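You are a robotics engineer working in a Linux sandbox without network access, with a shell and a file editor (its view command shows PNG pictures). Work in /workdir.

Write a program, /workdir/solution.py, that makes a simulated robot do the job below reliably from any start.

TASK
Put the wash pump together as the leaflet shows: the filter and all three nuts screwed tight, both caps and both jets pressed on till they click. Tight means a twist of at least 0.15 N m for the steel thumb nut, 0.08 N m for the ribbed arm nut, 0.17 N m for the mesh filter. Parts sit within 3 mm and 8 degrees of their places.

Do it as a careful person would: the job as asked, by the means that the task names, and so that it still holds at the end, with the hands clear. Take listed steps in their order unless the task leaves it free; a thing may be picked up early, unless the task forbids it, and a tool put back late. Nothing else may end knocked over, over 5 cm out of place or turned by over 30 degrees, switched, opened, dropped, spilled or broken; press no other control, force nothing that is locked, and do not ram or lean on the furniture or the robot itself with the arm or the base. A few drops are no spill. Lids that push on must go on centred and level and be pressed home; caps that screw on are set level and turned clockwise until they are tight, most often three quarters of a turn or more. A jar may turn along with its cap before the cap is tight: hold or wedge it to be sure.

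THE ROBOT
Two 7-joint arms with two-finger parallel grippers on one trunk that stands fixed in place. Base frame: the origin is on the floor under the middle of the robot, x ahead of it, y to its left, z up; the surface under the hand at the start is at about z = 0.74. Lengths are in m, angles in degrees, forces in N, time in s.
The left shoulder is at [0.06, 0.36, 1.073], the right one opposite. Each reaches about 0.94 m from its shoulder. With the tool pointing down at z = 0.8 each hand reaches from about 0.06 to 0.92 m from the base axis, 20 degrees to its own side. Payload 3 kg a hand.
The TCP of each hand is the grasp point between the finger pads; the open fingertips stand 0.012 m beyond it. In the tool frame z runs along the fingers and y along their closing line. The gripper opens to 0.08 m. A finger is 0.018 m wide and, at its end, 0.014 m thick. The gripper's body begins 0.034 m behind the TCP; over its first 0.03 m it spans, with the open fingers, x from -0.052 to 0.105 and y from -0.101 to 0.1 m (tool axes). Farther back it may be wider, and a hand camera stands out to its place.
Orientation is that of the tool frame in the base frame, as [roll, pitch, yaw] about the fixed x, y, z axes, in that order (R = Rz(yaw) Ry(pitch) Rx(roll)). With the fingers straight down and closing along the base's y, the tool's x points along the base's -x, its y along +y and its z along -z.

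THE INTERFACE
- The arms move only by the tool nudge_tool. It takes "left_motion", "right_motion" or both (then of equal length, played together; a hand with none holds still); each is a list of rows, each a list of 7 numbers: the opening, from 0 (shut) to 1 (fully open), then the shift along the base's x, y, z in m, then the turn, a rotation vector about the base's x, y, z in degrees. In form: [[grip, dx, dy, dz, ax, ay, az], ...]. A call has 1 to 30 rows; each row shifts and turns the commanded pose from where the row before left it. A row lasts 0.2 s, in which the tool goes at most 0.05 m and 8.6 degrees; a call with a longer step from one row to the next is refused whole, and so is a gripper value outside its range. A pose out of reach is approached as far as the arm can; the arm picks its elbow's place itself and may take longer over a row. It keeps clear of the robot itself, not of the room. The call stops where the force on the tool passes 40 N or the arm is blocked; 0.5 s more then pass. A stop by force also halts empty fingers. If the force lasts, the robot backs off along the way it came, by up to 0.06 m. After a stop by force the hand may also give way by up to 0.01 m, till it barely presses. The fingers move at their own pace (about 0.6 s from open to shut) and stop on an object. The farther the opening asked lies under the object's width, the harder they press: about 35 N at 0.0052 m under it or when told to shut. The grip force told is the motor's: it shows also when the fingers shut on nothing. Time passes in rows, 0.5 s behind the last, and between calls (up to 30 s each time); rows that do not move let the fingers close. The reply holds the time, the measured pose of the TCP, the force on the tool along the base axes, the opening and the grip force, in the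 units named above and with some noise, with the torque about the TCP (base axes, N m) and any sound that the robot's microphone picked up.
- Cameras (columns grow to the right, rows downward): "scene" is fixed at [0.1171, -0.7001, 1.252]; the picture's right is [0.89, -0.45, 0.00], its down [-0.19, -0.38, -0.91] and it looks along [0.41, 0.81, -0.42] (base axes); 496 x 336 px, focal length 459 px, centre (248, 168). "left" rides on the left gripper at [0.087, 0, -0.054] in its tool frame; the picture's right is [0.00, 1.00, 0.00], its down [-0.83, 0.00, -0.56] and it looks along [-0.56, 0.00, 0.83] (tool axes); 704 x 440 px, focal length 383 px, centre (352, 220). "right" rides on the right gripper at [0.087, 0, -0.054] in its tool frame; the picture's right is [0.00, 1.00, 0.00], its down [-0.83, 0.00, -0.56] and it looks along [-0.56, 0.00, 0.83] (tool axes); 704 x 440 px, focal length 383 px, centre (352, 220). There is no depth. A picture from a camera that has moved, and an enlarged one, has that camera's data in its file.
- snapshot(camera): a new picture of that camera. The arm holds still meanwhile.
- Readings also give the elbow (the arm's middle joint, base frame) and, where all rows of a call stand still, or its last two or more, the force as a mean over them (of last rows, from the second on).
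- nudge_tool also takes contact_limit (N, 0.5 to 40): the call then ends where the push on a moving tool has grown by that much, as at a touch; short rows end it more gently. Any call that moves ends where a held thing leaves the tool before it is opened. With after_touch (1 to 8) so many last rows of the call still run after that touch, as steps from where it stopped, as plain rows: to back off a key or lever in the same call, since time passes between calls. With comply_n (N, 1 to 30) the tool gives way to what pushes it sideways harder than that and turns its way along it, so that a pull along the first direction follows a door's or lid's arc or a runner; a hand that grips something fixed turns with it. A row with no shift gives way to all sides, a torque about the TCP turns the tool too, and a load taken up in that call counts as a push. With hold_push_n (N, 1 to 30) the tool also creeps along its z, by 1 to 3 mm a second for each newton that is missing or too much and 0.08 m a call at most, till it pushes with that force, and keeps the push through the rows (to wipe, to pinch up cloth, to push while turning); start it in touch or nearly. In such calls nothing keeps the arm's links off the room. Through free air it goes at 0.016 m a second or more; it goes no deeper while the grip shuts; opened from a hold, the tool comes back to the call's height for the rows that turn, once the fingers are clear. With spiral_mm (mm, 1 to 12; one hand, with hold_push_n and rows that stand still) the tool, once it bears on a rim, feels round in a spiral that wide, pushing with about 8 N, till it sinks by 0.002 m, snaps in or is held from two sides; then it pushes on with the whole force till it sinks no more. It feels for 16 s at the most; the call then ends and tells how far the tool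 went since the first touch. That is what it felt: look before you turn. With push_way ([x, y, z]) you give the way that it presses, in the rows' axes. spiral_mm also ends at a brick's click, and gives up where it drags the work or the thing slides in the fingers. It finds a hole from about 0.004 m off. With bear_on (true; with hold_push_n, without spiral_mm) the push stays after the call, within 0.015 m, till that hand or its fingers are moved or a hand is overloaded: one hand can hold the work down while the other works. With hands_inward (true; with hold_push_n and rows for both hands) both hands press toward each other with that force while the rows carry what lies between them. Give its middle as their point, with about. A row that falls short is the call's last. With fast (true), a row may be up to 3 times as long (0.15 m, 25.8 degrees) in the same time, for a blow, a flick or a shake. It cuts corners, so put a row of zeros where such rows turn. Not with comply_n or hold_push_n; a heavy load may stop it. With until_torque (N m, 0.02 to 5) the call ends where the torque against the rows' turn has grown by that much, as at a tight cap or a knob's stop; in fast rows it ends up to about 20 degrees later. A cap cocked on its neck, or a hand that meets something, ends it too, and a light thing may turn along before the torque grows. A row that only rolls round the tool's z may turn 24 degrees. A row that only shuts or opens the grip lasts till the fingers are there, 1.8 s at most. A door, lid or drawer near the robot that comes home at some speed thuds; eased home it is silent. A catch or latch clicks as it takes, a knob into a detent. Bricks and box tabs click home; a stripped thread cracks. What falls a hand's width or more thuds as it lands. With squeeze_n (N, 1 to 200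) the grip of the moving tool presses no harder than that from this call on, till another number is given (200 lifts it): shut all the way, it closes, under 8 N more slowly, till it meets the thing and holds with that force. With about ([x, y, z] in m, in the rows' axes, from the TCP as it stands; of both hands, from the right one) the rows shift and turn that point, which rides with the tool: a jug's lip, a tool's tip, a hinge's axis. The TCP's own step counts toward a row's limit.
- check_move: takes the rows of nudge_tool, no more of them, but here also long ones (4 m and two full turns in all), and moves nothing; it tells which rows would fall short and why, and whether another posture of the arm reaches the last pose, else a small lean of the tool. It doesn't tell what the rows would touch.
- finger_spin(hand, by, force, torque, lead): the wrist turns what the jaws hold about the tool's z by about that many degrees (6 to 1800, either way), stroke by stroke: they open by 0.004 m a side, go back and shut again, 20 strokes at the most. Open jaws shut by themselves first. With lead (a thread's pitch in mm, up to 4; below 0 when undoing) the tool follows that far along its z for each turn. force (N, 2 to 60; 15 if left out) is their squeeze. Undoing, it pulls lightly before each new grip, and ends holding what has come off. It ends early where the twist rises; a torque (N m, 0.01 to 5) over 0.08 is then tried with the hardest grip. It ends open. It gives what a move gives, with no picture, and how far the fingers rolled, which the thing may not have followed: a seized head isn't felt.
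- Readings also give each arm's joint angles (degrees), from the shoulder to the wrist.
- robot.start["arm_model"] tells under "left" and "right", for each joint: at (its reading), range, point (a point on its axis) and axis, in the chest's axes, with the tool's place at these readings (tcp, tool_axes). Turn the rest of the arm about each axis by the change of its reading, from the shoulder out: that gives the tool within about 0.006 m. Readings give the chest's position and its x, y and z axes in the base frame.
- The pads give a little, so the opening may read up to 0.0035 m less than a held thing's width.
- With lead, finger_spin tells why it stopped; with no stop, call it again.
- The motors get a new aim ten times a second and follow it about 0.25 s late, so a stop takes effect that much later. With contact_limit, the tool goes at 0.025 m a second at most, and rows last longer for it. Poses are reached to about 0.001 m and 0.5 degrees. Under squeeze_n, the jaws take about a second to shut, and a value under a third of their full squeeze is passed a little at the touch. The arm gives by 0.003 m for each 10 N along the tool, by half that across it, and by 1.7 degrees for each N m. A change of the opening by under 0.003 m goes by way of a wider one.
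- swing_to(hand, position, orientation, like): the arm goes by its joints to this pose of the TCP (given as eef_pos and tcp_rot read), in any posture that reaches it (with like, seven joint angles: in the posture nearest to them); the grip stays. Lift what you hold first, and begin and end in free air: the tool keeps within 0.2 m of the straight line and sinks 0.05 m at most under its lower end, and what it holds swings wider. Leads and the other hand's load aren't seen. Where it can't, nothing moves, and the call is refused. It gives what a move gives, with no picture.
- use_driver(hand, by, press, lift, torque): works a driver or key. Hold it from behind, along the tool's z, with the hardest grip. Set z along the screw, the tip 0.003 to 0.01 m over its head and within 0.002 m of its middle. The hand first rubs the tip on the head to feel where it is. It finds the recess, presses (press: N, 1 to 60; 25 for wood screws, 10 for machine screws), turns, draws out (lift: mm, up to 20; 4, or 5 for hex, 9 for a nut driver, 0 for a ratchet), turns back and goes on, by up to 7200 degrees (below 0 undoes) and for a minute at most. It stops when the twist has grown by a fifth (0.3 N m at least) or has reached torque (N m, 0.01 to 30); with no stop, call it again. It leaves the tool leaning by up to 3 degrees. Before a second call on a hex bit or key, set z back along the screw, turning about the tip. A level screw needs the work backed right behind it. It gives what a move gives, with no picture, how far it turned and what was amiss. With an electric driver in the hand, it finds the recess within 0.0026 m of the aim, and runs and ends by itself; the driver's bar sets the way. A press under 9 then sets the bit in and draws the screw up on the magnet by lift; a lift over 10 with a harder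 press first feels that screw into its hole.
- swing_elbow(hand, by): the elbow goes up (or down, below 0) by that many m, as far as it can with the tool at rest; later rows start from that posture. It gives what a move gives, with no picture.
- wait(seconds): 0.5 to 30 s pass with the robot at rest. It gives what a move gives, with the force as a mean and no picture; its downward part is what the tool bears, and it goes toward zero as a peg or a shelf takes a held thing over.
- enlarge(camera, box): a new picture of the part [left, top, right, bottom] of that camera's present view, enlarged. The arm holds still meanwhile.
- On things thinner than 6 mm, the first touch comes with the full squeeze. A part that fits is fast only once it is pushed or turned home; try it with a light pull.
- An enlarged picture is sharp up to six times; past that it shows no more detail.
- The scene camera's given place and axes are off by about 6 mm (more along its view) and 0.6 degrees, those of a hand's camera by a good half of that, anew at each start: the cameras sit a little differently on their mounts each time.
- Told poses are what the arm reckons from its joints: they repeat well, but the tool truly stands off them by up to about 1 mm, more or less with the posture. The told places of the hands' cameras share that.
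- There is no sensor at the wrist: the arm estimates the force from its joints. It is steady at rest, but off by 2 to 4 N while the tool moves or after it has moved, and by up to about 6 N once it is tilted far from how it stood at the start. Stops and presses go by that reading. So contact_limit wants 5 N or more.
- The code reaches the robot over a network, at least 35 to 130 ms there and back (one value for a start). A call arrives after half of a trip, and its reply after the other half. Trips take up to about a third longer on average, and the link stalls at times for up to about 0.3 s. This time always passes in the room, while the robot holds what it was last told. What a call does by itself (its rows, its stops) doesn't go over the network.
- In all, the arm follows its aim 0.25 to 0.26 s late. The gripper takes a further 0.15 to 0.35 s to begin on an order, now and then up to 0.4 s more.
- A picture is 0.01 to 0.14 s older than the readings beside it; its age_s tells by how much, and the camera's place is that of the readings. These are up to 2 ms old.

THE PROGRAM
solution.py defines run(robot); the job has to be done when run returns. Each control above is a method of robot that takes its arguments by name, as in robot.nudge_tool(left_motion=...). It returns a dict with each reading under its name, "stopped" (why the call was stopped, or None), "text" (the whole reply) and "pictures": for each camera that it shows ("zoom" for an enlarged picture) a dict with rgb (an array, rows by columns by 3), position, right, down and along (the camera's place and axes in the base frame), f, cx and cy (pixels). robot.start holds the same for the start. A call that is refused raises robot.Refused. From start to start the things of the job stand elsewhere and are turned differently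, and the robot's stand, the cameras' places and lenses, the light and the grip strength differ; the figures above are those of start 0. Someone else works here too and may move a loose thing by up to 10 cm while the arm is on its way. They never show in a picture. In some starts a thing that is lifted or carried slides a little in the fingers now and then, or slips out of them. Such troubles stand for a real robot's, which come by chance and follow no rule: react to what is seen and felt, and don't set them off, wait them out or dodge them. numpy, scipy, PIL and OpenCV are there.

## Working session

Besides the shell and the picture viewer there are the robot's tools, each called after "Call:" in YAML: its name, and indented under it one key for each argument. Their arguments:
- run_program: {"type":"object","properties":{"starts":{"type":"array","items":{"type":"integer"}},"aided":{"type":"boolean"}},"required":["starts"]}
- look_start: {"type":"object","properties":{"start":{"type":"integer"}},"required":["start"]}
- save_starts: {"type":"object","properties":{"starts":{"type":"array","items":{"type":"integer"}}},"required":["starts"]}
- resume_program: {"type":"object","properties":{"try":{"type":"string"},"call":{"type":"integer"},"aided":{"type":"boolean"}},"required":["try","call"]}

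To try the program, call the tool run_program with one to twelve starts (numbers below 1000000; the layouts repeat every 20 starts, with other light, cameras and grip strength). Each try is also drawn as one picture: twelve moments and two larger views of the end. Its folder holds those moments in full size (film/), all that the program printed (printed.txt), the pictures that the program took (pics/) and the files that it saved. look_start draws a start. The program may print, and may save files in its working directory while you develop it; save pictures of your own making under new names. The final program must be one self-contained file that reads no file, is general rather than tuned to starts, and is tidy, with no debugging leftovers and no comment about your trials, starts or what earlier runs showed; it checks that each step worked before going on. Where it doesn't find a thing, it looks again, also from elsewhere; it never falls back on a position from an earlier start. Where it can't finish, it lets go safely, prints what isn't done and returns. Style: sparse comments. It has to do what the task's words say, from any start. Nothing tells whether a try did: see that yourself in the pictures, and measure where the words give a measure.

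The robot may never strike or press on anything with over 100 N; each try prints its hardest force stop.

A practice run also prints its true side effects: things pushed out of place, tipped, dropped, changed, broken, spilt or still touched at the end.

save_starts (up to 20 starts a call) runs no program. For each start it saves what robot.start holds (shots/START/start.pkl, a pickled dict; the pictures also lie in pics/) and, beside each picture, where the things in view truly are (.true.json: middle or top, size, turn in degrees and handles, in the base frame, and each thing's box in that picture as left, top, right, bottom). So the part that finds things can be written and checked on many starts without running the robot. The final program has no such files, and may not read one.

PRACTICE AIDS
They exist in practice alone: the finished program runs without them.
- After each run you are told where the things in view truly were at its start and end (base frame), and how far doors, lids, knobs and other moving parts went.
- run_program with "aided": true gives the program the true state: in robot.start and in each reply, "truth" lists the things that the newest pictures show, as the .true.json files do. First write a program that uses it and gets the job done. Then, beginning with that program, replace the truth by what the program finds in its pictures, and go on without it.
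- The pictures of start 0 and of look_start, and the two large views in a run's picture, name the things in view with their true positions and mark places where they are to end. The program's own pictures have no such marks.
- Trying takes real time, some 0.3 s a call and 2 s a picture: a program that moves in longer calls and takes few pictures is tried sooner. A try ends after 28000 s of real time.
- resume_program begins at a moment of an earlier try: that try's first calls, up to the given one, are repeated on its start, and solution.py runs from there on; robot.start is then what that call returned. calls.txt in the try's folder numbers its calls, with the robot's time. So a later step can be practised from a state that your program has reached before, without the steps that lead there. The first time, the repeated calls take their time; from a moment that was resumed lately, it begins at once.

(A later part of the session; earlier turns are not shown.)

```bash
cd /workdir && cat src/a_geom.py src/b_view.py
```

```text
"""Puts the wash pump together. Lengths are in mm and angles in degrees, except at the robot's interface."""
import copy
import re
from dataclasses import dataclass, replace
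from functools import cached_property
from itertools import product

import cv2
import numpy as np
from scipy.optimize import least_squares
from scipy.spatial import ConvexHull
from scipy.spatial.transform import Rotation

TABLE = 740.0


class Trouble(Exception):
    """A step went wrong and has to be tried anew."""


def frame(x=0.0, y=0.0, z=0.0, yaw=0.0, pitch=0.0):
    pose = np.eye(4)
    pose[:3, :3] = Rotation.from_euler("yz", [pitch, yaw], degrees=True).as_matrix()
    pose[:3, 3] = x, y, z
    return pose


def moved(pose, shift=(0, 0, 0), turn=(0, 0, 0)):
    """The pose shifted, and turned about its own origin, along its parent's axes."""
    out = pose.copy()
    out[:3, :3] = Rotation.from_rotvec(turn, degrees=True).as_matrix() @ pose[:3, :3]
    out[:3, 3] += shift
    return out


def apply(pose, points):
    return np.asarray(points, float) @ pose[:3, :3].T + pose[:3, 3]


def turn_between(start, end):
    return Rotation.from_matrix(end[:3, :3] @ start[:3, :3].T).as_rotvec(degrees=True)


def heading(pose):
    return np.degrees(np.arctan2(pose[1, 0], pose[0, 0]))


def tilt(pose):
    return np.degrees(np.arccos(np.clip(pose[2, 2], -1, 1)))


def upright(pose, z=None):
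    return frame(pose[0, 3], pose[1, 3], pose[2, 3] if z is None else z, heading(pose))


def wrap(angle, period=360.0):
    return (angle + period / 2) % period - period / 2


inv = np.linalg.inv
norm = np.linalg.norm


# ---------------------------------------------------------------- shapes

def arc(x, y, z, radius, start=0.0, end=360.0):
    """Points on a level arc, with their tangents."""
    count = int(np.clip(radius * 4, 16, 72) * (end - start) / 360) + 1
    a = np.radians(start + (end - start) * (np.arange(count) + 0.5) / count)
    return np.stack([x + radius * np.cos(a), y + radius * np.sin(a), z + 0 * a, -np.sin(a), np.cos(a), 0 * a], 1)


def line(start, end):
    start, way = np.array(start, float), np.subtract(end, start)
    count = int(np.clip(norm(way) / 1.2, 2, 50))
    points = start + np.outer((np.arange(count) + 0.5) / count, way)
    return np.hstack([points, np.tile(way / norm(way), (count, 1))])


class Lathe:
    """A solid of revolution, from its outline as (radius, height) pairs."""
    CELL = 0.1

    def __init__(self, outline, at=(0.0, 0.0)):
        self.outline, self.at = np.array(outline, float), np.array(at, float)
        cells = np.round((self.outline + [0, 1]) / self.CELL).astype(np.int32)
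        grid = cv2.fillPoly(np.zeros(cells.max(0)[::-1] + 3, np.uint8), [cells], 1)
        self.grid = cv2.erode(grid, np.ones((3, 3), np.uint8)) > 0
        self.creases = [arc(*at, z, r) for r, z in dict.fromkeys(outline) if r > 0]

    def holds(self, points):
        r = np.hypot(points[..., 0] - self.at[0], points[..., 1] - self.at[1]) / self.CELL + 0.5
        z = (points[..., 2] + 1) / self.CELL + 0.5
        rows, cols = self.grid.shape
        return self.grid[np.clip(z, 0, rows - 1).astype(int), np.minimum(r, cols - 1).astype(int)]

    def contours(self, eye):
        dx, dy = eye[:2] - self.at
        found = []
        for (r1, z1), (r2, z2) in zip(self.outline, self.outline[1:]):
            if z2 - z1 < 1.6 or min(r1, r2) == 0:
                continue
            cosine = (r1 + (r2 - r1) / (z2 - z1) * (eye[2] - z1)) / max(np.hypot(dx, dy), 1e-6)
            for side in (1, -1) if abs(cosine) < 1 else ():
                a = np.arctan2(dy, dx) + side * np.arccos(cosine)
                out = np.array([np.cos(a), np.sin(a)])
                found.append(line((*(self.at + r1 * out), z1), (*(self.at + r2 * out), z2)))
        return found


class Shape:
    """The edges and the volume of a thing that stands upright on z = 0."""

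    def __init__(self, lathes, edges=(), solid=None, half=None, period=0, reversible=False):
        self.lathes, self.solid, self.period, self.reversible = lathes, solid, period, reversible
        self.edges = np.vstack([c for lathe in lathes for c in lathe.creases] + list(edges))
        self.radius = lathes[0].outline[:, 0].max()
        self.height = max(lathe.outline[:, 1].max() for lathe in lathes)
        self.half = np.array(half or (self.radius, self.radius), float)

    def holds(self, points):
        inside = self.solid(points[..., 0], points[..., 1], points[..., 2]) if self.solid else False
        for lathe in self.lathes:
            inside = inside | lathe.holds(points)
        return inside

    @cached_property
    def tops(self):
        """Points all over the upper surface."""
        axes = [np.linspace(0.3 - half, half - 0.3, int(half / 1.2) + 2) for half in self.half]
        points = np.stack(np.meshgrid(*axes, np.arange(self.height - 0.3, 0, -1.0)), -1)
        points = points.reshape(-1, *points.shape[2:])
        inside = self.holds(points)
        return points[np.arange(len(points)), inside.argmax(1)][inside.any(1)] + [0, 0, 0.3]

    @cached_property
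    def waist(self):
        """The point of the axis at which the thing is widest."""
        heights = self.edges[norm(self.edges[:, :2], axis=1) > self.radius - 0.3, 2]
        return np.array([0, 0, (heights.min() + heights.max()) / 2])

    @cached_property
    def rests(self):
        """The poses in which the thing can lie by itself."""
        if self.period >= 180:
            return [frame()]
        outline = np.round([(side * np.hypot(x, y), z) for x, y, z in self.edges[:, :3] for side in (1, -1)], 1)
        hull, poses = ConvexHull(outline), []
        for (out, up, _), ends in zip(hull.equations, outline[hull.simplices]):
            lean = abs(np.degrees(np.arctan2(out, -up)))
            if out > -1e-6 and norm(ends[0] - ends[1]) > 2.5 and not (self.reversible and lean > 170):
                poses.append(self.leaning(lean))
        return poses

    def leaning(self, lean):
        """The pose in which the thing touches the table with its middle over the origin and its top toward -x."""
        low = apply(frame(pitch=-lean), self.edges[:, :3])[:, 2].min()
        return frame(np.sin(np.radians(lean)) * self.height / 2, 0, -low, 0, -lean)

    def edges_from(self, eye):
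        return np.vstack([self.edges] + [c for lathe in self.lathes for c in lathe.contours(eye)])

    def hides(self, points, eye):
        near, far, ways = cross_box(points, eye, [*-self.half, 0], [*self.half, self.height])
        hidden = far > near
        near, far = near[hidden, None], far[hidden, None]
        steps = near + (far - near) * np.linspace(0, 1, 28) ** 1.7
        hidden[hidden] = self.holds(points[hidden, None] + steps[..., None] * ways[hidden, None]).any(1)
        return hidden


def cross_box(points, eye, low, high):
    """Where the rays from the points to the eye enter and leave a box."""
    ways = eye - points
    length = norm(ways, axis=1)
    ways = ways / length[:, None] + 1e-9
    ends = np.stack([(np.array(low) - points) / ways, (np.array(high) - points) / ways])
    return np.maximum(ends.min(0).max(1), 0.3), np.minimum(ends.max(0).min(1), length), ways


def ring(outer, inner, height, lead=0.8):
    return Lathe([(inner, 0), (outer, 0), (outer, height - 0.4), (outer - 0.4, height),
                  (inner + lead, height), (inner, height - lead), (inner, 0)])


def peg(radius, foot, top, bevel, at=(0.0, 0.0)):
    return Lathe([(0, foot), (radius, foot), (radius, top - bevel), (radius - bevel, top), (0, top)], at)


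def cap(radius, height, bevel, bore, depth):
    return Lathe([(bore + 0.8, 0), (radius - 0.4, 0), (radius, 0.4), (radius, height - bevel), (radius - bevel, height),
                  (0, height), (0, depth), (bore, depth), (bore, 0.8), (bore + 0.8, 0)])


DECK = 30.0
SHAFT, SUMP, SEAT = (-35.0, 0.0), (55.0, -24.0), (62.0, 42.0)
STUDS = [(-35.0, 48.0), (-35.0, -48.0)]
WELLS = [(SHAFT, 29.0, 12.0), (SUMP, 26.4, 10.0)]
PEGS = [(82.0, 0.0), (-82.0, 0.0)]


def housing_shape():
    def solid(x, y, z):
        inside = np.maximum(abs(x) - 94.9, abs(y) - 62.9) + np.maximum(z - DECK + 1.5, 0) < 0
        for at, radius, floor in WELLS + [(SEAT, 8.4, 20.0)]:
            inside &= (np.hypot(x - at[0], y - at[1]) > radius + 0.1 + np.maximum(z - DECK + 1, 0)) | (z < floor - 0.1)
        shaft = (np.maximum(abs(x - SHAFT[0]), abs(y)) < 3.2) & (z < 39)
        outlet = (np.hypot(x - SEAT[0], z - 14) < 9) & (abs(y - 73) < 10)
        return inside & (z < DECK - 0.1) | shaft | outlet

    edges = [arc(*at, z, r) for at, radius, floor in WELLS
             for z, r in ((DECK, radius + 1), (DECK - 1, radius), (floor, radius))]
    for side in (1, -1):
        for inset, z in ((0, DECK - 1.5), (1.5, DECK)):
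            edges.append(line((-85, side * (63 - inset), z), (85, side * (63 - inset), z)))
            edges.append(line((side * (95 - inset), -53, z), (side * (95 - inset), 53, z)))
    seat = Lathe([(8.4, DECK), (12, DECK), (12, 37.5), (11.5, 38), (9.4, 38), (8.4, 37), (8.4, DECK)], SEAT)
    posts = [peg(2.9, DECK, 48, 0.7, at) for at in STUDS] + [peg(3.4, 39, 45.7, 0.6, SHAFT)]
    return Shape([seat] + posts, edges, solid, (95, 83), 360)


def cover_shape():
    def solid(x, y, z):
        r = np.hypot(x, abs(y) - 48)
        return (z < 3.7) & (r > 3.6) & ((r < 9.9) | (abs(x) < 8.9) & (abs(y) < 48))

    edges = []
    for side in (1, -1):
        edges.append(arc(0, side * 48, 3.8, 3.5))
        for z in (0, 3.8):
            edges.append(arc(0, side * 48, z, 10, side * 90 - 110, side * 90 + 110))
            edges += [line((x, side * 33, z), (x, side * 43, z)) for x in (9, -9)]
    body = Lathe([(0, 0), (33, 0), (33, 3.8), (29, 3.8), (29, 11), (13, 25), (13, 39.3), (12.3, 40), (9, 40),
                  (9, 63.8), (8.2, 64.6), (6, 64.6), (6, 75), (5, 76), (0, 76)])
    return Shape([body], edges, solid, (33, 58), 180)


def arm_shape():
    def solid(x, y, z):
        return (z < 9.0) & (abs(x) > 12) & (abs(x) < 99.5) & (abs(y) < 12.2 - abs(x) * 0.035)

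    edges = []
    for side in (1, -1):
        edges += [arc(side * x, side * y, 10, 1.4) for x, y in ((28, 3), (43, -3), (58, 3))]
        for z in (1, 9.1):
            edges += [line((side * 16, k * 11.8, z), (side * 92, k * 9.15, z)) for k in (1, -1)]
            edges.append(line((side * 99.8, -4, z), (side * 99.8, 4, z)))
    hub = Lathe([(9.4, 0), (17, 0), (17, 14.6), (16.6, 15), (9.4, 15), (9.4, 0)])
    return Shape([hub] + [peg(4.5, 10, 17, 0.5, at) for at in PEGS], edges, solid, (100, 17), 180)


def impeller_shape():
    edges = [line(*apply(frame(yaw=a), [(3.6, -3.6, 20), (3.6, 3.6, 20)])) for a in range(0, 360, 90)] * 4
    for a in range(0, 360, 45):
        for dx, dy in ((0.53, -0.84), (-0.53, 0.84)):
            edges.append(line(*apply(frame(yaw=a), [(12.1 + dx, dy, 8.6), (23.9 + dx, 7.5 + dy, 8.6)])))
    return Shape([Lathe([(0, 0), (25, 0), (25, 2), (8, 2), (8, 19.5), (7.5, 20), (0, 20)])], edges, period=90)


SHAPES = {
    "housing": housing_shape(),
    "seal": Shape([ring(11, 5.4, 8)], reversible=True),
    "impeller": impeller_shape(),
    "impeller cap": Shape([cap(7.5, 9.7, 0.45, 3.15, 6)]),
    "cover": cover_shape(),
    "thumb nut": Shape([Lathe([(3.3, 0), (7, 0), (7, 8), (11.8, 8), (11.8, 17.5), (11.3, 18), (3.3, 18), (3.3, 0)])]),
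    "valve": Shape([Lathe([(0, 0), (7.2, 0), (8, 0.8), (8, 13.2), (7.2, 14), (5, 14), (5, 33.2), (4.2, 34), (0, 34)])]),
    "valve cap": Shape([cap(15.4, 24, 0.55, 12.25, 21)]),
    "filter": Shape([Lathe([(0, 0), (26, 0), (26, 7.1), (26, 31.5), (26, 45.4), (25.5, 45.9), (23.7, 45.9),
                            (23, 45.2), (23, 3), (0, 3)])]),
    "strainer": Shape([Lathe([(0, 0), (22.3, 0), (22.3, 20), (25.5, 20), (25.5, 22.4), (25, 22.9), (19.3, 22.9),
                              (19.3, 3), (4, 3), (4, 25), (8, 25), (8, 36.6), (7, 37.6), (0, 37.6)])]),
    "thrust ring": Shape([ring(15, 9.4, 10)], reversible=True),
    "spray arm": arm_shape(),
    "arm nut": Shape([cap(14.75, 15, 0.6, 6.3, 12)]),
    "jet": Shape([Lathe([(5.3, 0), (7.6, 0), (8, 0.4), (8, 10.2), (7.05, 12.3), (0, 13), (0, 8), (4.6, 8), (4.6, 0.7),
                         (5.3, 0)])], [arc(0, 0, 13, 1.5)]),
}


class Thing:
    def __init__(self, name, pose):
        self.name, self.shape, self.pose = name, SHAPES[name], pose

    def __iter__(self):
        return iter((self.shape, self.pose))

    @property
    def place(self):
        return self.pose[:3, 3]

    @property
    def tops(self):
        return apply(self.pose, self.shape.tops)

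    def covers(self, point, margin):
        hull = cv2.convexHull(np.float32(self.tops[:, :2]))
        return cv2.pointPolygonTest(hull, (float(point[0]), float(point[1])), True) > -margin


class Assembly:
    """Several things as one shape, in the frame of the origin."""

    def __init__(self, things, origin):
        self.parts = [(shape, inv(origin) @ pose) for shape, pose in things]

    def edges_from(self, eye):
        found = [(shape.edges_from(apply(inv(pose), eye)), pose) for shape, pose in self.parts]
        return np.vstack([np.hstack([apply(pose, edges[:, :3]), edges[:, 3:] @ pose[:3, :3].T]) for edges, pose in found])

    def hides(self, points, eye):
        return np.any([shape.hides(apply(inv(pose), points), apply(inv(pose), eye)) for shape, pose in self.parts], axis=0)


# ---------------------------------------------------------------- seeing

# A hand's frame is its tool frame turned over: z is up, and x points away from the camera.
FLIP = np.diag([-1.0, 1.0, -1.0, 1.0])
MOUNT = np.array([[0, 0.8269, 0.5624, -86.6], [1, 0, 0, 0], [0, 0.5624, -0.8269, 54.0], [0, 0, 0, 1]])
WIDTH, HEIGHT, FOCUS = 704, 440, 382.6


def sample(image, uv):
    uv = np.asarray(uv, np.float32)
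    return cv2.remap(image, uv[..., 0], uv[..., 1], cv2.INTER_LINEAR, borderMode=cv2.BORDER_REPLICATE)


def edge_field(image, floor):
    """Each pixel's edge direction as a doubled angle, of length near 1 where the edge is clear."""
    gx = cv2.Sobel(image, cv2.CV_32F, 1, 0, scale=1 / 8)
    gy = cv2.Sobel(image, cv2.CV_32F, 0, 1, scale=1 / 8)
    xx, xy, yy = (gx * gx).sum(2), (gx * gy).sum(2), (gy * gy).sum(2)
    return np.dstack([xx - yy, 2 * xy]) / (xx + yy + floor ** 2)[..., None]


def doubled(normals):
    return np.stack([normals[..., 0] ** 2 - normals[..., 1] ** 2, 2 * normals[..., 0] * normals[..., 1]], -1)


class View:
    """A picture from a hand's camera."""

    def __init__(self, hand, picture):
        self.hand, self.tool, self.gap = hand, hand.pose, hand.gap
        self.rgb, self.f = np.asarray(picture["rgb"]), picture["f"]
        self.centre = np.array([picture["cx"], picture["cy"]]) - 0.5
        self.masked = np.zeros(self.rgb.shape[:2], np.uint8)
        self.image = cv2.GaussianBlur(self.rgb.astype(np.float32), (0, 0), 0.8)
        self.grain = max(float(np.median(norm(self.image[::3, 1::3][:, :200] - self.image[::3, ::3][:, :200], axis=2))), 0.5)

    @property
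    def camera(self):
        return self.tool @ self.hand.mount

    @cached_property
    def tints(self):
        """Each pixel's brightness, red and blue against the mat's, as logarithms."""
        logs = np.log(self.image + 12)
        green = logs[..., 1] - (logs[..., 0] + logs[..., 2]) / 2
        mat = (green > 0.075) & (green < 0.22)
        logs = logs - np.median(logs[mat] if mat.any() else logs[0], axis=0)
        return np.dstack([logs.mean(2), logs[..., 0] - logs[..., 1], logs[..., 2] - logs[..., 1]])

    @cached_property
    def open_pixels(self):
        """The pixels that no finger covers."""
        rows, cols = self.rgb.shape[:2]
        rays = grid((2, 2), (cols, rows), 4, 0.0)
        rays = np.dstack([(rays[..., :2] - self.centre) / self.f, np.ones(rays.shape[:2])]) * 300
        shown = self.shows(apply(self.camera, rays.reshape(-1, 3)), 2.5).reshape(rays.shape[:2])
        return cv2.resize(shown.astype(np.uint8), (cols, rows), interpolation=cv2.INTER_NEAREST)

    def from_hand(self):
        """This view in the hand's own frame."""
        view = copy.copy(self)
        view.tool = np.eye(4)
        return view

    def aim_point(self):
        """Where the camera's axis meets the table."""
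        camera = self.camera
        return camera[:2, 3] + camera[:2, 2] * (TABLE - camera[2, 3]) / camera[2, 2]

    def project(self, points):
        local = apply(inv(self.camera), points)
        return self.centre + self.f * local[..., :2] / np.maximum(local[..., 2:], 1.0)

    def pixel(self, point):
        """The size of a pixel at that point."""
        return max(apply(inv(self.camera), point)[2], 30.0) / self.f

    def shows(self, points, margin=0.5):
        """Which points lie in the picture and not behind a finger."""
        uv = self.project(points)
        seen = (uv > 3).all(1) & (uv < np.array(self.rgb.shape[1::-1]) - 4).all(1)
        local, eye = apply(inv(self.tool), points), self.hand.mount[:3, 3]
        for half, inner, outer, low, high in ((9, 0, 15, -12, 5), (10, 7, 21, 5, 14), (11, 10, 27, 14, 40)):
            for side in (1, -1):
                ys = sorted([side * (self.gap / 2 + inner - margin), side * (self.gap / 2 + outer + margin)])
                near, far, _ = cross_box(local, eye, [-half - margin, ys[0], low - margin], [half + margin, ys[1], high])
                seen &= far <= near
        return seen

    def edges_of(self, shape, pose, screens=()):
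        """The shape's edge points that this view should show, in the shape's frame."""
        eye = self.camera[:3, 3]
        edges = shape.edges_from(apply(inv(pose), eye))
        edges = edges[self.shows(apply(pose, edges[:, :3]))]
        for other, place in [(shape, pose), *screens]:
            edges = edges[~other.hides(apply(inv(place) @ pose, edges[:, :3]), apply(inv(place), eye))]
        return edges

    def trace(self, edges, pose):
        """Pixels of edge points, and the edges' normals in the picture."""
        uv = self.project(apply(pose, edges[:, :3]))
        along = self.project(apply(pose, edges[:, :3] + 0.1 * edges[:, 3:])) - uv
        along /= norm(along, axis=1, keepdims=True) + 1e-9
        return uv, np.stack([along[:, 1], -along[:, 0]], 1)

    def nearest_edges(self, uv, normals, reach):
        """How far along each normal the picture has an edge, in pixels; nan where it has none."""
        steps = np.arange(-np.ceil(reach) - 1, np.ceil(reach) + 1.1, 0.5)
        lines = uv[:, None] + steps[:, None] * normals[:, None]
        along = 1.5 * np.stack([-normals[:, 1], normals[:, 0]], 1)[:, None]
        left, middle, right = (sample(self.image, lines + k * along) for k in (-1, 0, 1))
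        profile = (left + middle + right) / 3
        slope = norm(profile[:, 2:] - profile[:, :-2], axis=2)
        skew = norm(left - right, axis=2)[:, 2:-2] / 3
        before, here, after, steps = slope[:, :-2], slope[:, 1:-1], slope[:, 2:], steps[2:-2]
        peaks = (here >= before) & (here > after) & (here > 2.2 * self.grain) & (skew < 0.55 * here)
        merit = peaks * np.sqrt(here) * np.exp(-0.5 * (steps / (0.6 * reach)) ** 2)
        best = np.arange(len(uv)), merit.argmax(1)
        bend = np.minimum(before[best] - 2 * here[best] + after[best], -1e-6)
        return np.where(peaks[best], steps[best[1]] + 0.25 * (before[best] - after[best]) / bend, np.nan)


def search(view, shape, pose, span, turns=(0.0,), screens=()):
    """The best match of the shape among level shifts of up to span and the given turns."""
    pixel = view.pixel(pose[:3, 3])
    step = max(span / 14, pixel)
    field = cv2.GaussianBlur(edge_field(view.image, 3 * view.grain + 2), (0, 0), 0.6 * step / pixel)
    ticks = np.arange(-np.ceil(span / step), np.ceil(span / step) + 1) * step
    shifts = np.stack(np.meshgrid(ticks, ticks, [0.0]), -1).reshape(-1, 3)
    best, best_pose = -1.0, pose
    for turn in turns:
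        trial = pose @ frame(yaw=turn)
        edges = view.edges_of(shape, trial, screens)
        if len(edges) < 20:
            continue
        edges = edges[::len(edges) // 160 + 1]
        normals = view.trace(edges, trial)[1]
        uv = view.project(apply(trial, edges[:, :3]) + shifts[:, None])
        scores = (sample(field, uv) * doubled(normals)).sum(2).mean(1)
        if scores.max() > best:
            best, best_pose = scores.max(), moved(trial, shifts[scores.argmax()])
    return best_pose


def fit(views, shape, pose, slack, reach=2.0, screens=()):
    """Pulls the shape's edges onto the pictures'. slack tells how far the pose may be off: three shifts
    and three turns along the base's axes. Returns the pose and the share of the edges that were found."""
    slack = np.maximum(slack, 1e-4)
    total, share = np.zeros(6), 0.0
    for turn, span in enumerate(np.geomspace(reach, 0.25, 7)):
        now = moved(pose, total[:3], total[3:])
        if turn % 3 == 0:
            seen = [(view, view.edges_of(shape, now, screens)) for view in views]
            seen = [(view, edges) for view, edges in seen if len(edges) >= 12]
        if not seen:
            return pose, 0.0
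        rows, gaps, spans = [], [], []
        for view, edges in seen:
            pixel = view.pixel(now[:3, 3])
            uv, normals = view.trace(edges, now)
            nudged = [view.project(apply(moved(now, d[:3], d[3:]), edges[:, :3])) for d in 0.01 * np.eye(6)]
            rows.append(((np.stack(nudged) - uv) * normals).sum(2).T * pixel / 0.01)
            gaps.append(view.nearest_edges(uv, normals, max(span / pixel, 1.2)) * pixel)
            spans.append(np.full(len(edges), max(span, 1.2 * pixel)))
        rows, gaps, spans = np.vstack(rows), np.concatenate(gaps), np.concatenate(spans)
        found, step = np.isfinite(gaps), np.zeros(6)
        rows, gaps, spans = rows[found], gaps[found], spans[found]
        for _ in range(5):
            weights = 4000 / len(found) / (1 + ((gaps - rows @ step) / (0.4 * spans)) ** 2)
            step = np.linalg.solve(rows.T @ (rows * weights[:, None]) + np.diag(slack ** -2),
                                   rows.T @ (weights * gaps) - total / slack ** 2)
        total += step
        share = np.sum(abs(gaps - rows @ step) < 0.8 * spans) / len(found)
    return moved(pose, total[:3], total[3:]), share
```

```bash
cd /workdir && cat src/c_hand.py src/d_find.py src/e_plan.py
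```

```text
# ---------------------------------------------------------------- moving

REST = ((0, 0, 0), (0, 0, 0))


class Hand:
    """One arm with its gripper and camera."""

    def __init__(self, robot, name, readings):
        self.robot, self.name, self.readings = robot, name, readings
        self.side = 1 if name == "left" else -1
        self.shoulder = 1000 * np.add(robot.start["arm_model"][name]["point"][0], robot.start["chest position"])
        self.mount, self.calibrated, self.clicked = MOUNT, False, False
        self.rest = frame(380, 500 * self.side, TABLE + 320)
        self.opening, self.yaw, self.aim = self.gap, 0.0, self.pose

    @property
    def pose(self):
        pose = np.eye(4)
        pose[:3, :3] = Rotation.from_euler("xyz", self.readings[self.name + "_tcp_rot"], degrees=True).as_matrix()
        pose[:3, 3] = self.position
        return pose @ FLIP

    @property
    def position(self):
        return 1000 * np.array(self.readings[self.name + "_eef_pos"])

    @property
    def gap(self):
        return 1000 * self.readings[self.name + "_finger_gap"]

    @property
    def force(self):
        return np.array(self.readings[self.name + "_ft_force"])

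    def distance(self, point):
        return norm(np.asarray(point)[..., :2] - self.shoulder[:2], axis=-1)

    def strain(self, point):
        """How unwillingly the arm works at that point."""
        distance = self.distance(point)
        awkward = 0.003 * max(distance - 730, 0) ** 2 + 0.001 * max(300 - distance, 0) ** 2
        return 0.004 * distance + awkward + 0.12 * max(-self.side * point[1] - 240, 0)

    def easy_yaw(self, point):
        """The yaw at that point which puts the wrist in the middle of its range."""
        dx, dy = np.asarray(point)[:2] - self.shoulder[:2]
        return np.degrees(np.arctan2(dy, dx)) - 45 * self.side

    def within_reach(self, pose):
        """The pose, shifted if the arm would be stretched or folded up there."""
        x, y, z = apply(inv(pose), self.shoulder)
        to_wrist = np.hypot(np.hypot(x, y) - 88, z - 207)
        excess = to_wrist - np.clip(to_wrist, 240, 690)
        return moved(pose, (self.shoulder - pose[:3, 3]) * [1, 1, 0] * excess / self.distance(pose[:3, 3]))

    def call(self, control, **arguments):
        reply = getattr(self.robot, control)(**arguments)
        self.readings.update({key: value for key, value in reply.items() if key.startswith(("left_", "right_"))})
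        for sound in re.findall(r"snap|pop", " ".join(re.findall(r"heard:.*", reply["text"]))):
            self.clicked = sound == "snap"
        return reply

    def play(self, rows, **options):
        """Runs rows of (shift, turn), or of (shift, turn, opening)."""
        table = []
        for shift, turn, *opening in rows:
            self.opening = float(np.clip(opening[0] if opening else self.opening, 0, 80))
            table.append([self.opening / 80, *(np.array(shift) / 1000).tolist(), *np.array(turn, float).tolist()])
        for first in range(0, len(table), 30):
            reply = self.call("nudge_tool", **{self.name + "_motion": table[first:first + 30]}, **options)
            for shift, turn, *_ in rows[first:first + 30]:
                self.aim = moved(self.aim, shift, turn)
            self.follow(reply["stopped"] or options.keys() & {"hold_push_n", "comply_n"})
            if reply["stopped"]:
                break
        return reply

    def follow(self, anew):
        """Keeps track of the commanded pose: sticking joints scatter the measured one around it."""
        pose = self.pose
        shift, turn = pose[:3, 3] - self.aim[:3, 3], turn_between(self.aim, pose)
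        gain = 1.0 if anew or norm(shift) > 2.5 or norm(turn) > 2 else 0.2
        self.aim = moved(self.aim, gain * shift, gain * turn)
        wrist = self.readings[self.name + "_joint angles"][6]
        guess = self.easy_yaw(pose[:3, 3]) + self.side * (wrist + 45)
        self.yaw = guess + wrap(heading(pose) - guess)

    def rows_to(self, *poses, pace=48.0):
        """Rows through the poses; each yaw is reached the way that the wrist can go."""
        rows, pose, yaw = [], self.aim, self.yaw
        for goal in poses:
            easy = self.easy_yaw(goal[:3, 3])
            spin = wrap(heading(goal) - yaw)
            if abs(yaw + spin - easy) > 165:
                spin = easy + wrap(heading(goal) - easy) - yaw
            lean = turn_between(moved(pose, turn=(0, 0, spin)), goal)
            shift = goal[:3, 3] - pose[:3, 3]
            count = int(max(norm(shift) / pace, np.hypot(spin, norm(lean)) / 8.2)) + 1
            start = pose
            for k in np.arange(1, count + 1) / count:
                step = moved(moved(start, turn=(0, 0, spin)), turn=k * lean)
                step = moved(step, k * shift, (0, 0, (k - 1) * spin))
                rows.append((step[:3, 3] - pose[:3, 3], turn_between(pose, step)))
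                pose = step
            yaw += spin
        return rows

    def move(self, *poses, opening=None, pace=48.0, **options):
        if opening is not None:
            self.opening = min(opening, 80.0)
        return self.play(self.rows_to(*poses, pace=pace) + [REST] * (not options), **options)

    def is_at(self, pose):
        return norm(self.position - pose[:3, 3]) < 4 and norm(turn_between(self.pose, pose)) < 3

    def swing(self, pose):
        angles = Rotation.from_matrix((pose @ FLIP)[:3, :3]).as_euler("xyz", degrees=True)
        self.call("swing_to", hand=self.name, position=(pose[:3, 3] / 1000).tolist(), orientation=angles.tolist())
        self.follow(True)

    def grip(self, opening, **options):
        return self.play([(*REST, opening)], **options)

    def look(self, points=None, margin=6.0):
        """A picture, enlarged to the given points if there are any."""
        if points is not None:
            local = apply(inv(self.pose @ self.mount), points)
            uv = np.array([WIDTH, HEIGHT]) / 2 + FOCUS * local[:, :2] / np.maximum(local[:, 2:], 1)
            size = np.ptp(uv, axis=0) + 2 * margin * FOCUS / max(local[:, 2].min(), 30)
            size = np.array([WIDTH, HEIGHT]) * max(size[0] / WIDTH, size[1] / HEIGHT, 0.25)
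            if size[0] < 0.9 * WIDTH:
                corner = np.clip((uv.min(0) + uv.max(0) - size) / 2, 0, np.array([WIDTH, HEIGHT]) - size)
                box = [int(v) for v in (*corner, *(corner + size))]
                return View(self, self.call("enlarge", camera=self.name, box=box)["pictures"]["zoom"])
        return View(self, self.call("snapshot", camera=self.name)["pictures"][self.name])


def aimed_at(point, distance, yaw, pitch=0.0):
    """The hand's pose that has the point in the middle of the picture."""
    pose = frame(yaw=yaw, pitch=pitch)
    return moved(pose, np.asarray(point) - apply(pose @ MOUNT, (0, 0, distance)))


def corners(shape, pose):
    x, y = shape.half
    return apply(pose, [(i * x, j * y, z) for i in (1, -1) for j in (1, -1) for z in (0, shape.height)])


# ---------------------------------------------------------------- finding things on the mat

# The heights at which a thing shows its outline best, and its colour against the mat's: brightness, red, blue.
LOOKS = {
    "housing": ([30.0], (0.0, 0.08, 0.17)),
    "seal": ([8.0], (-0.5, 0.44, -0.11)),
    "impeller": ([2.0], (0.15, 0.1, 0.08)),
    "impeller cap": ([9.5], (-0.15, 0.39, 0.67)),
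    "cover": ([3.8], (-0.4, -0.32, 0.6)),
    "thumb nut": ([17.8], (0.3, 0.09, 0.13)),
    "valve": ([13.6, 33.5], (-1.1, 0.04, 0.08)),
    "valve cap": ([23.8], (0.03, 0.58, 0.35)),
    "filter": ([45.6], (-0.85, 0.07, 0.11)),
    "strainer": ([22.6], (0.25, -0.01, 0.2)),
    "thrust ring": ([9.8], (0.0, 0.19, -0.75)),
    "spray arm": ([9.1], (0.4, 0.09, 0.13)),
    "arm nut": ([14.6], (-0.65, 0.09, 0.14)),
    "jet": ([10.2], (-0.15, 0.5, -0.46)),
}
AREA = np.array([[120.0, -620.0], [1040.0, 620.0]])


def likeness(tints, colour):
    off = tints - np.float32(colour)
    spread = 0.045 + 0.2 * np.hypot(*colour[1:])
    return np.exp(-0.5 * ((off[..., 0] / 0.4) ** 2 + (off[..., 1] ** 2 + off[..., 2] ** 2) / spread ** 2))


def bare(tints):
    """How surely each pixel shows the mat."""
    off = np.hypot(tints[..., 1] + tints[..., 2], 0.6 * (tints[..., 1] - tints[..., 2]))
    return np.clip((0.15 - off) / 0.05, 0, 1) * (tints[..., 0] > -0.8)


def grid(low, high, cell, z):
    xs, ys = np.arange(low[0], high[0], cell), np.arange(low[1], high[1], cell)
    return np.stack(np.meshgrid(xs, ys, [z]), -1)[:, :, 0]


def flattened(view, points):
    """Where the points of a level grid lie in the picture, and which of them it shows."""
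    uv = view.project(points).astype(np.float32)
    return uv, cv2.remap(view.open_pixels, uv[..., 0], uv[..., 1], cv2.INTER_NEAREST) > 0


def stencils(shape, level, cell, yaw):
    """The thing's outline, face and surround at that height, as seen from above."""
    size = int((norm(shape.half) if shape.period else shape.radius) / cell + 12 / cell)
    points = grid([-size * cell] * 2, [(size + 0.5) * cell] * 2, cell, level - 0.7)
    face = shape.holds(apply(frame(yaw=-yaw), points)).astype(np.uint8)
    edges = shape.edges[abs(shape.edges[:, 2] - level) < 1.6]
    places, along = apply(frame(yaw=yaw), edges[:, :3]), apply(frame(yaw=yaw), edges[:, 3:])
    outline = np.zeros(face.shape + (2,), np.float32)
    np.add.at(outline, tuple(np.round(places[:, 1::-1] / cell + size).astype(int).T), -doubled(along[:, :2]) / len(edges))
    body = cv2.fillConvexPoly(face.copy(), cv2.convexHull(cv2.findNonZero(face)), 1)
    away = cv2.distanceTransform(1 - body, cv2.DIST_L2, 3) * cell
    surround = (away > 3) & (away < 9)
    return outline, np.float32(face / face.sum()), np.float32(surround / surround.sum())


def match(views, shape, colour, points, cell, yaws):
    """How well the thing would explain the pictures at each point of a level grid, and at which yaw."""
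    layers, counts = np.zeros(points.shape[:2] + (4,), np.float32), np.full(points.shape[:2], 1e-3, np.float32)
    for view in views:
        uv, seen = flattened(view, points)
        seen &= sample(view.masked, uv) == 0
        tints = sample(view.tints, uv)
        field = edge_field(sample(view.image, uv), 3 * view.grain + 2)
        layers += np.dstack([field, likeness(tints, colour), bare(tints)]) * seen[..., None]
        counts += seen
    layers = [np.ascontiguousarray(layers[..., k] / counts) for k in range(4)]
    best, best_yaw = np.zeros(counts.shape, np.float32), np.zeros(counts.shape)
    for yaw in yaws:
        outline, face, surround = stencils(shape, points[0, 0, 2] - TABLE, cell, yaw)
        edge = sum(cv2.filter2D(layers[k], -1, np.ascontiguousarray(outline[..., k])) for k in (0, 1))
        score = np.maximum(edge, 0) * cv2.filter2D(layers[2], -1, face) * (0.25 + cv2.filter2D(layers[3], -1, surround))
        best_yaw[score > best] = yaw
        best = np.maximum(best, score)
    return best, best_yaw


def spot(views, name, count=5):
    """The likeliest places of a thing in one hand's pictures, as (score, pose)."""
    shape, (levels, colour) = SHAPES[name], LOOKS[name]
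    cell, yaws = (2.5, range(0, shape.period, 4)) if shape.period >= 180 else (1.25, [0])
    middles = np.array([view.aim_point() for view in views])
    low, high = np.maximum(middles.min(0) - 330, AREA[0]), np.minimum(middles.max(0) + 330, AREA[1])
    scores = 1.0
    for level in levels:
        points = grid(low, high, cell, TABLE + level)
        score, yaw = match(views, shape, colour, points, cell, yaws)
        scores = scores * cv2.dilate(score, np.ones((len(levels),) * 2)) ** (1 / len(levels))
    found = []
    for _ in range(count):
        row, col = np.unravel_index(scores.argmax(), scores.shape)
        found.append((float(scores[row, col]), frame(*points[row, col, :2], TABLE, yaw[row, col])))
        cv2.circle(scores, (int(col), int(row)), int(max(shape.half.min(), 14) / cell), 0, -1)
    return found


def resting_pose(views, part, screens):
    """Tries each way in which the part can lie, or else lean on something. Returns its place on the table,
    its pose there and the share of its edges that were found."""
    # The inner edges on the two ends count several times: often they alone tell the ends apart.
    marked, matches = copy.copy(part.shape), []
    r, z = norm(marked.edges[:, :2], axis=1), marked.edges[:, 2]
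    telling = (r < marked.radius - 1.5) & (np.minimum(z, marked.height - z) < 1)
    marked.edges = np.vstack([marked.edges] + [marked.edges[telling]] * 3)
    propped = [part.shape.leaning(lean) for lean in (15, 30, 45, 60, 120, 140, 160) if part.shape.period < 180]
    for k, rest in enumerate(part.shape.rests + propped):
        if k == len(part.shape.rests) and max(match[3] for match in matches) > 0.5:
            break
        shape, lying = Assembly([(marked, rest)], frame()), 5 < tilt(rest) < 170
        turns = range(0, 360, 12) if lying else range(0, part.shape.period or 1, 3)
        for view in views:
            start = search(view, shape, part.pose, 24, turns, screens)
            for turn in (0, 180)[:1 + lying]:
                place, share = fit(views, shape, start @ frame(yaw=turn), (3, 3, 0.7, 2, 2, 8), 2.5, screens)
                count = sum(len(other.edges_of(shape, place, screens)) for other in views)
                matches.append(((share - 0.28) * count, upright(place, TABLE), rest, share))
    return max(matches, key=lambda match: match[0])[1:]


# ---------------------------------------------------------------- keeping clear

def silhouettes(view, things, margin):
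    """The pixels that the things cover, with a margin in mm."""
    mask = np.zeros(view.rgb.shape[:2], np.uint8)
    for shape, pose in things:
        feet = shape.tops * [1, 1, 0]
        uv = view.project(apply(pose, np.vstack([shape.tops, feet])))
        hull = cv2.convexHull(np.clip(uv, -3000, 3000).astype(np.int32))
        cv2.fillConvexPoly(mask, hull, 1)
        cv2.polylines(mask, [hull], True, 1, int(min(2 * margin / view.pixel(pose[:3, 3]), 99)) + 1)
    return mask


class Terrain:
    """The mat, and whatever stands on or beside it that is not part of the job."""
    CELL = 4.0

    def __init__(self, views, things):
        self.cells = grid(*AREA, self.CELL, TABLE)
        mat, strange, shown = np.zeros((3, *self.cells.shape[:2]), bool)
        for view in views:
            seen, empty, known = self.read(view, things)
            mat, strange, shown = mat | seen & empty, strange | seen & ~empty & ~known, shown | seen
        blocked = cv2.morphologyEx(np.uint8(~mat & (strange | ~shown)), cv2.MORPH_OPEN, np.ones((2, 2), np.uint8))
        self.free = blocked == 0

        # What rises behind the mat may be a leaning leaflet; what lies beside it is taken for a mound.
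        index = np.arange(blocked.shape[1])
        last_free = np.maximum.accumulate(np.where(self.free, index, -1), axis=1)
        behind = np.where(last_free < 0, 0, index - last_free)
        beside = cv2.distanceTransform(blocked, cv2.DIST_L2, 3)
        across = self.free.sum(1, keepdims=True) * self.CELL > 200
        depth = np.where(across, behind, beside) * self.CELL
        heights = np.minimum(np.where(across, 18, -4) + 1.5 * depth, 270)
        self.tops = (self.cells + heights[..., None] * [0, 0, 1])[depth > 0]

    def read(self, view, things):
        uv, seen = flattened(view, self.cells)
        return seen, sample(bare(view.tints), uv) > 0.5, sample(silhouettes(view, things, 4), uv) > 0

    def changed(self, view, things, near):
        """Whether the picture shows something new on the mat near that point."""
        seen, empty, known = self.read(view, things)
        doubtful = cv2.dilate(np.uint8(~self.free), np.ones((19, 19), np.uint8)) > 0
        new = seen & ~empty & ~known & ~doubtful & (norm(self.cells[..., :2] - near[:2], axis=2) < 120)
        # Glare has a strange colour too, but no sharp outline.
        colours = np.ascontiguousarray(view.tints[..., 1:])
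        sharp = norm(cv2.morphologyEx(colours, cv2.MORPH_GRADIENT, np.ones((5, 5), np.uint8)), axis=2) > 0.11
        sharp = cv2.dilate(np.uint8(sharp & (silhouettes(view, things, 4) == 0)), np.ones((15, 15), np.uint8))
        new = cv2.erode(np.uint8(new), np.ones((3, 3), np.uint8)) > 0
        return np.sum(new & (sample(sharp, flattened(view, self.cells)[0]) > 0)) >= 2

    def forget(self, part):
        """Clears what a fallen part has added to the obstacles."""
        reach = np.hypot(part.shape.half.min(), part.shape.height / 2) + 8
        self.tops = self.tops[norm(self.tops[:, :2] - part.place[:2], axis=1) > reach]
        self.free |= norm(self.cells[..., :2] - part.place[:2], axis=2) <= reach

    def room(self, things):
        """Each cell's distance from the nearest thing or edge."""
        free = np.uint8(self.free)
        for shape, pose in things:
            cols, rows = np.round((apply(pose, shape.tops)[:, :2] - AREA[0]) / self.CELL).astype(int).T
            free[np.clip(rows, 0, free.shape[0] - 1), np.clip(cols, 0, free.shape[1] - 1)] = 0
        return cv2.distanceTransform(free, cv2.DIST_L2, 5) * self.CELL


def hand_boxes(opening):
    """The hand's underside: from x, to x, from |y|, to |y|, height."""
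    inner = opening / 2
    return np.array([(-9, 9, inner, inner + 14.5, -12), (-10, 10, inner, inner + 21, 5), (-11, 11, inner, inner + 27, 14),
                     (-21, 21, 0, 102, 34), (-33, 33, 0, 105, 56), (28, 53, 0, 18, 42), (-106, -73, 0, 23, 46),
                     (-75, 0, 0, 16, 60), (-55, 55, 0, 55, 100)])


def clearances(tops, point, opening, yaws, sight=0.0, pitch=0.0):
    """The room that the hand has at that point for each yaw, up to 12 mm. Whatever would
    hide a thing of radius sight from the camera counts against it as well."""
    tops = tops - point
    tops = tops[(np.hypot(tops[:, 0], tops[:, 1]) < 125 + 2 * abs(pitch)) & (tops[:, 2] > -20)]
    x0, x1, y0, y1, low = hand_boxes(opening).T[..., None]
    rooms = []
    for yaw in yaws:
        x, y, z = apply(inv(frame(yaw=yaw, pitch=pitch)), tops).T
        dx, dy = np.maximum(np.maximum(x0 - x, x - x1), 0), np.maximum(np.maximum(y0 - abs(y), abs(y) - y1), 0)
        gaps = np.sqrt(dx ** 2 + dy ** 2 + (2 * np.maximum(low - z, 0)) ** 2)
        room = gaps.min(initial=12.0) - 2 * np.log1p(np.sum(gaps == 0))
        hidden = (abs(y) < sight) & (x < -sight) & (x > -90) & (z > -x - sight - 12)
        rooms.append(room * (1 - 0.4 * min(hidden.sum() / 12, 1)) if room > 0 else room)
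    return np.array(rooms)


def lowest(pitch):
    """The least height of the hand over the table at that pitch."""
    return TABLE + 2 + 12 * np.cos(np.radians(pitch)) + 9 * np.sin(np.radians(abs(pitch)))


def safe_height(tops, pose, opening, load):
    """The height at which the hand, placed and turned like the pose, clears everything.
    load is the radius of what it holds and how far that hangs down."""
    tops = tops[norm(tops[:, :2] - pose[:2, 3], axis=1) < 140]
    x, y, z = apply(frame(yaw=-heading(pose)), tops - [*pose[:2, 3], 0]).T
    x0, x1, _, y1, low = np.vstack([hand_boxes(opening), (-load[0], load[0], 0, load[0], -load[1])]).T[..., None]
    under = (x > x0 - 15) & (x < x1 + 15) & (abs(y) < y1 + 15)
    return (z - low)[under].max(initial=TABLE + max(load[1], 12)) + 22
```

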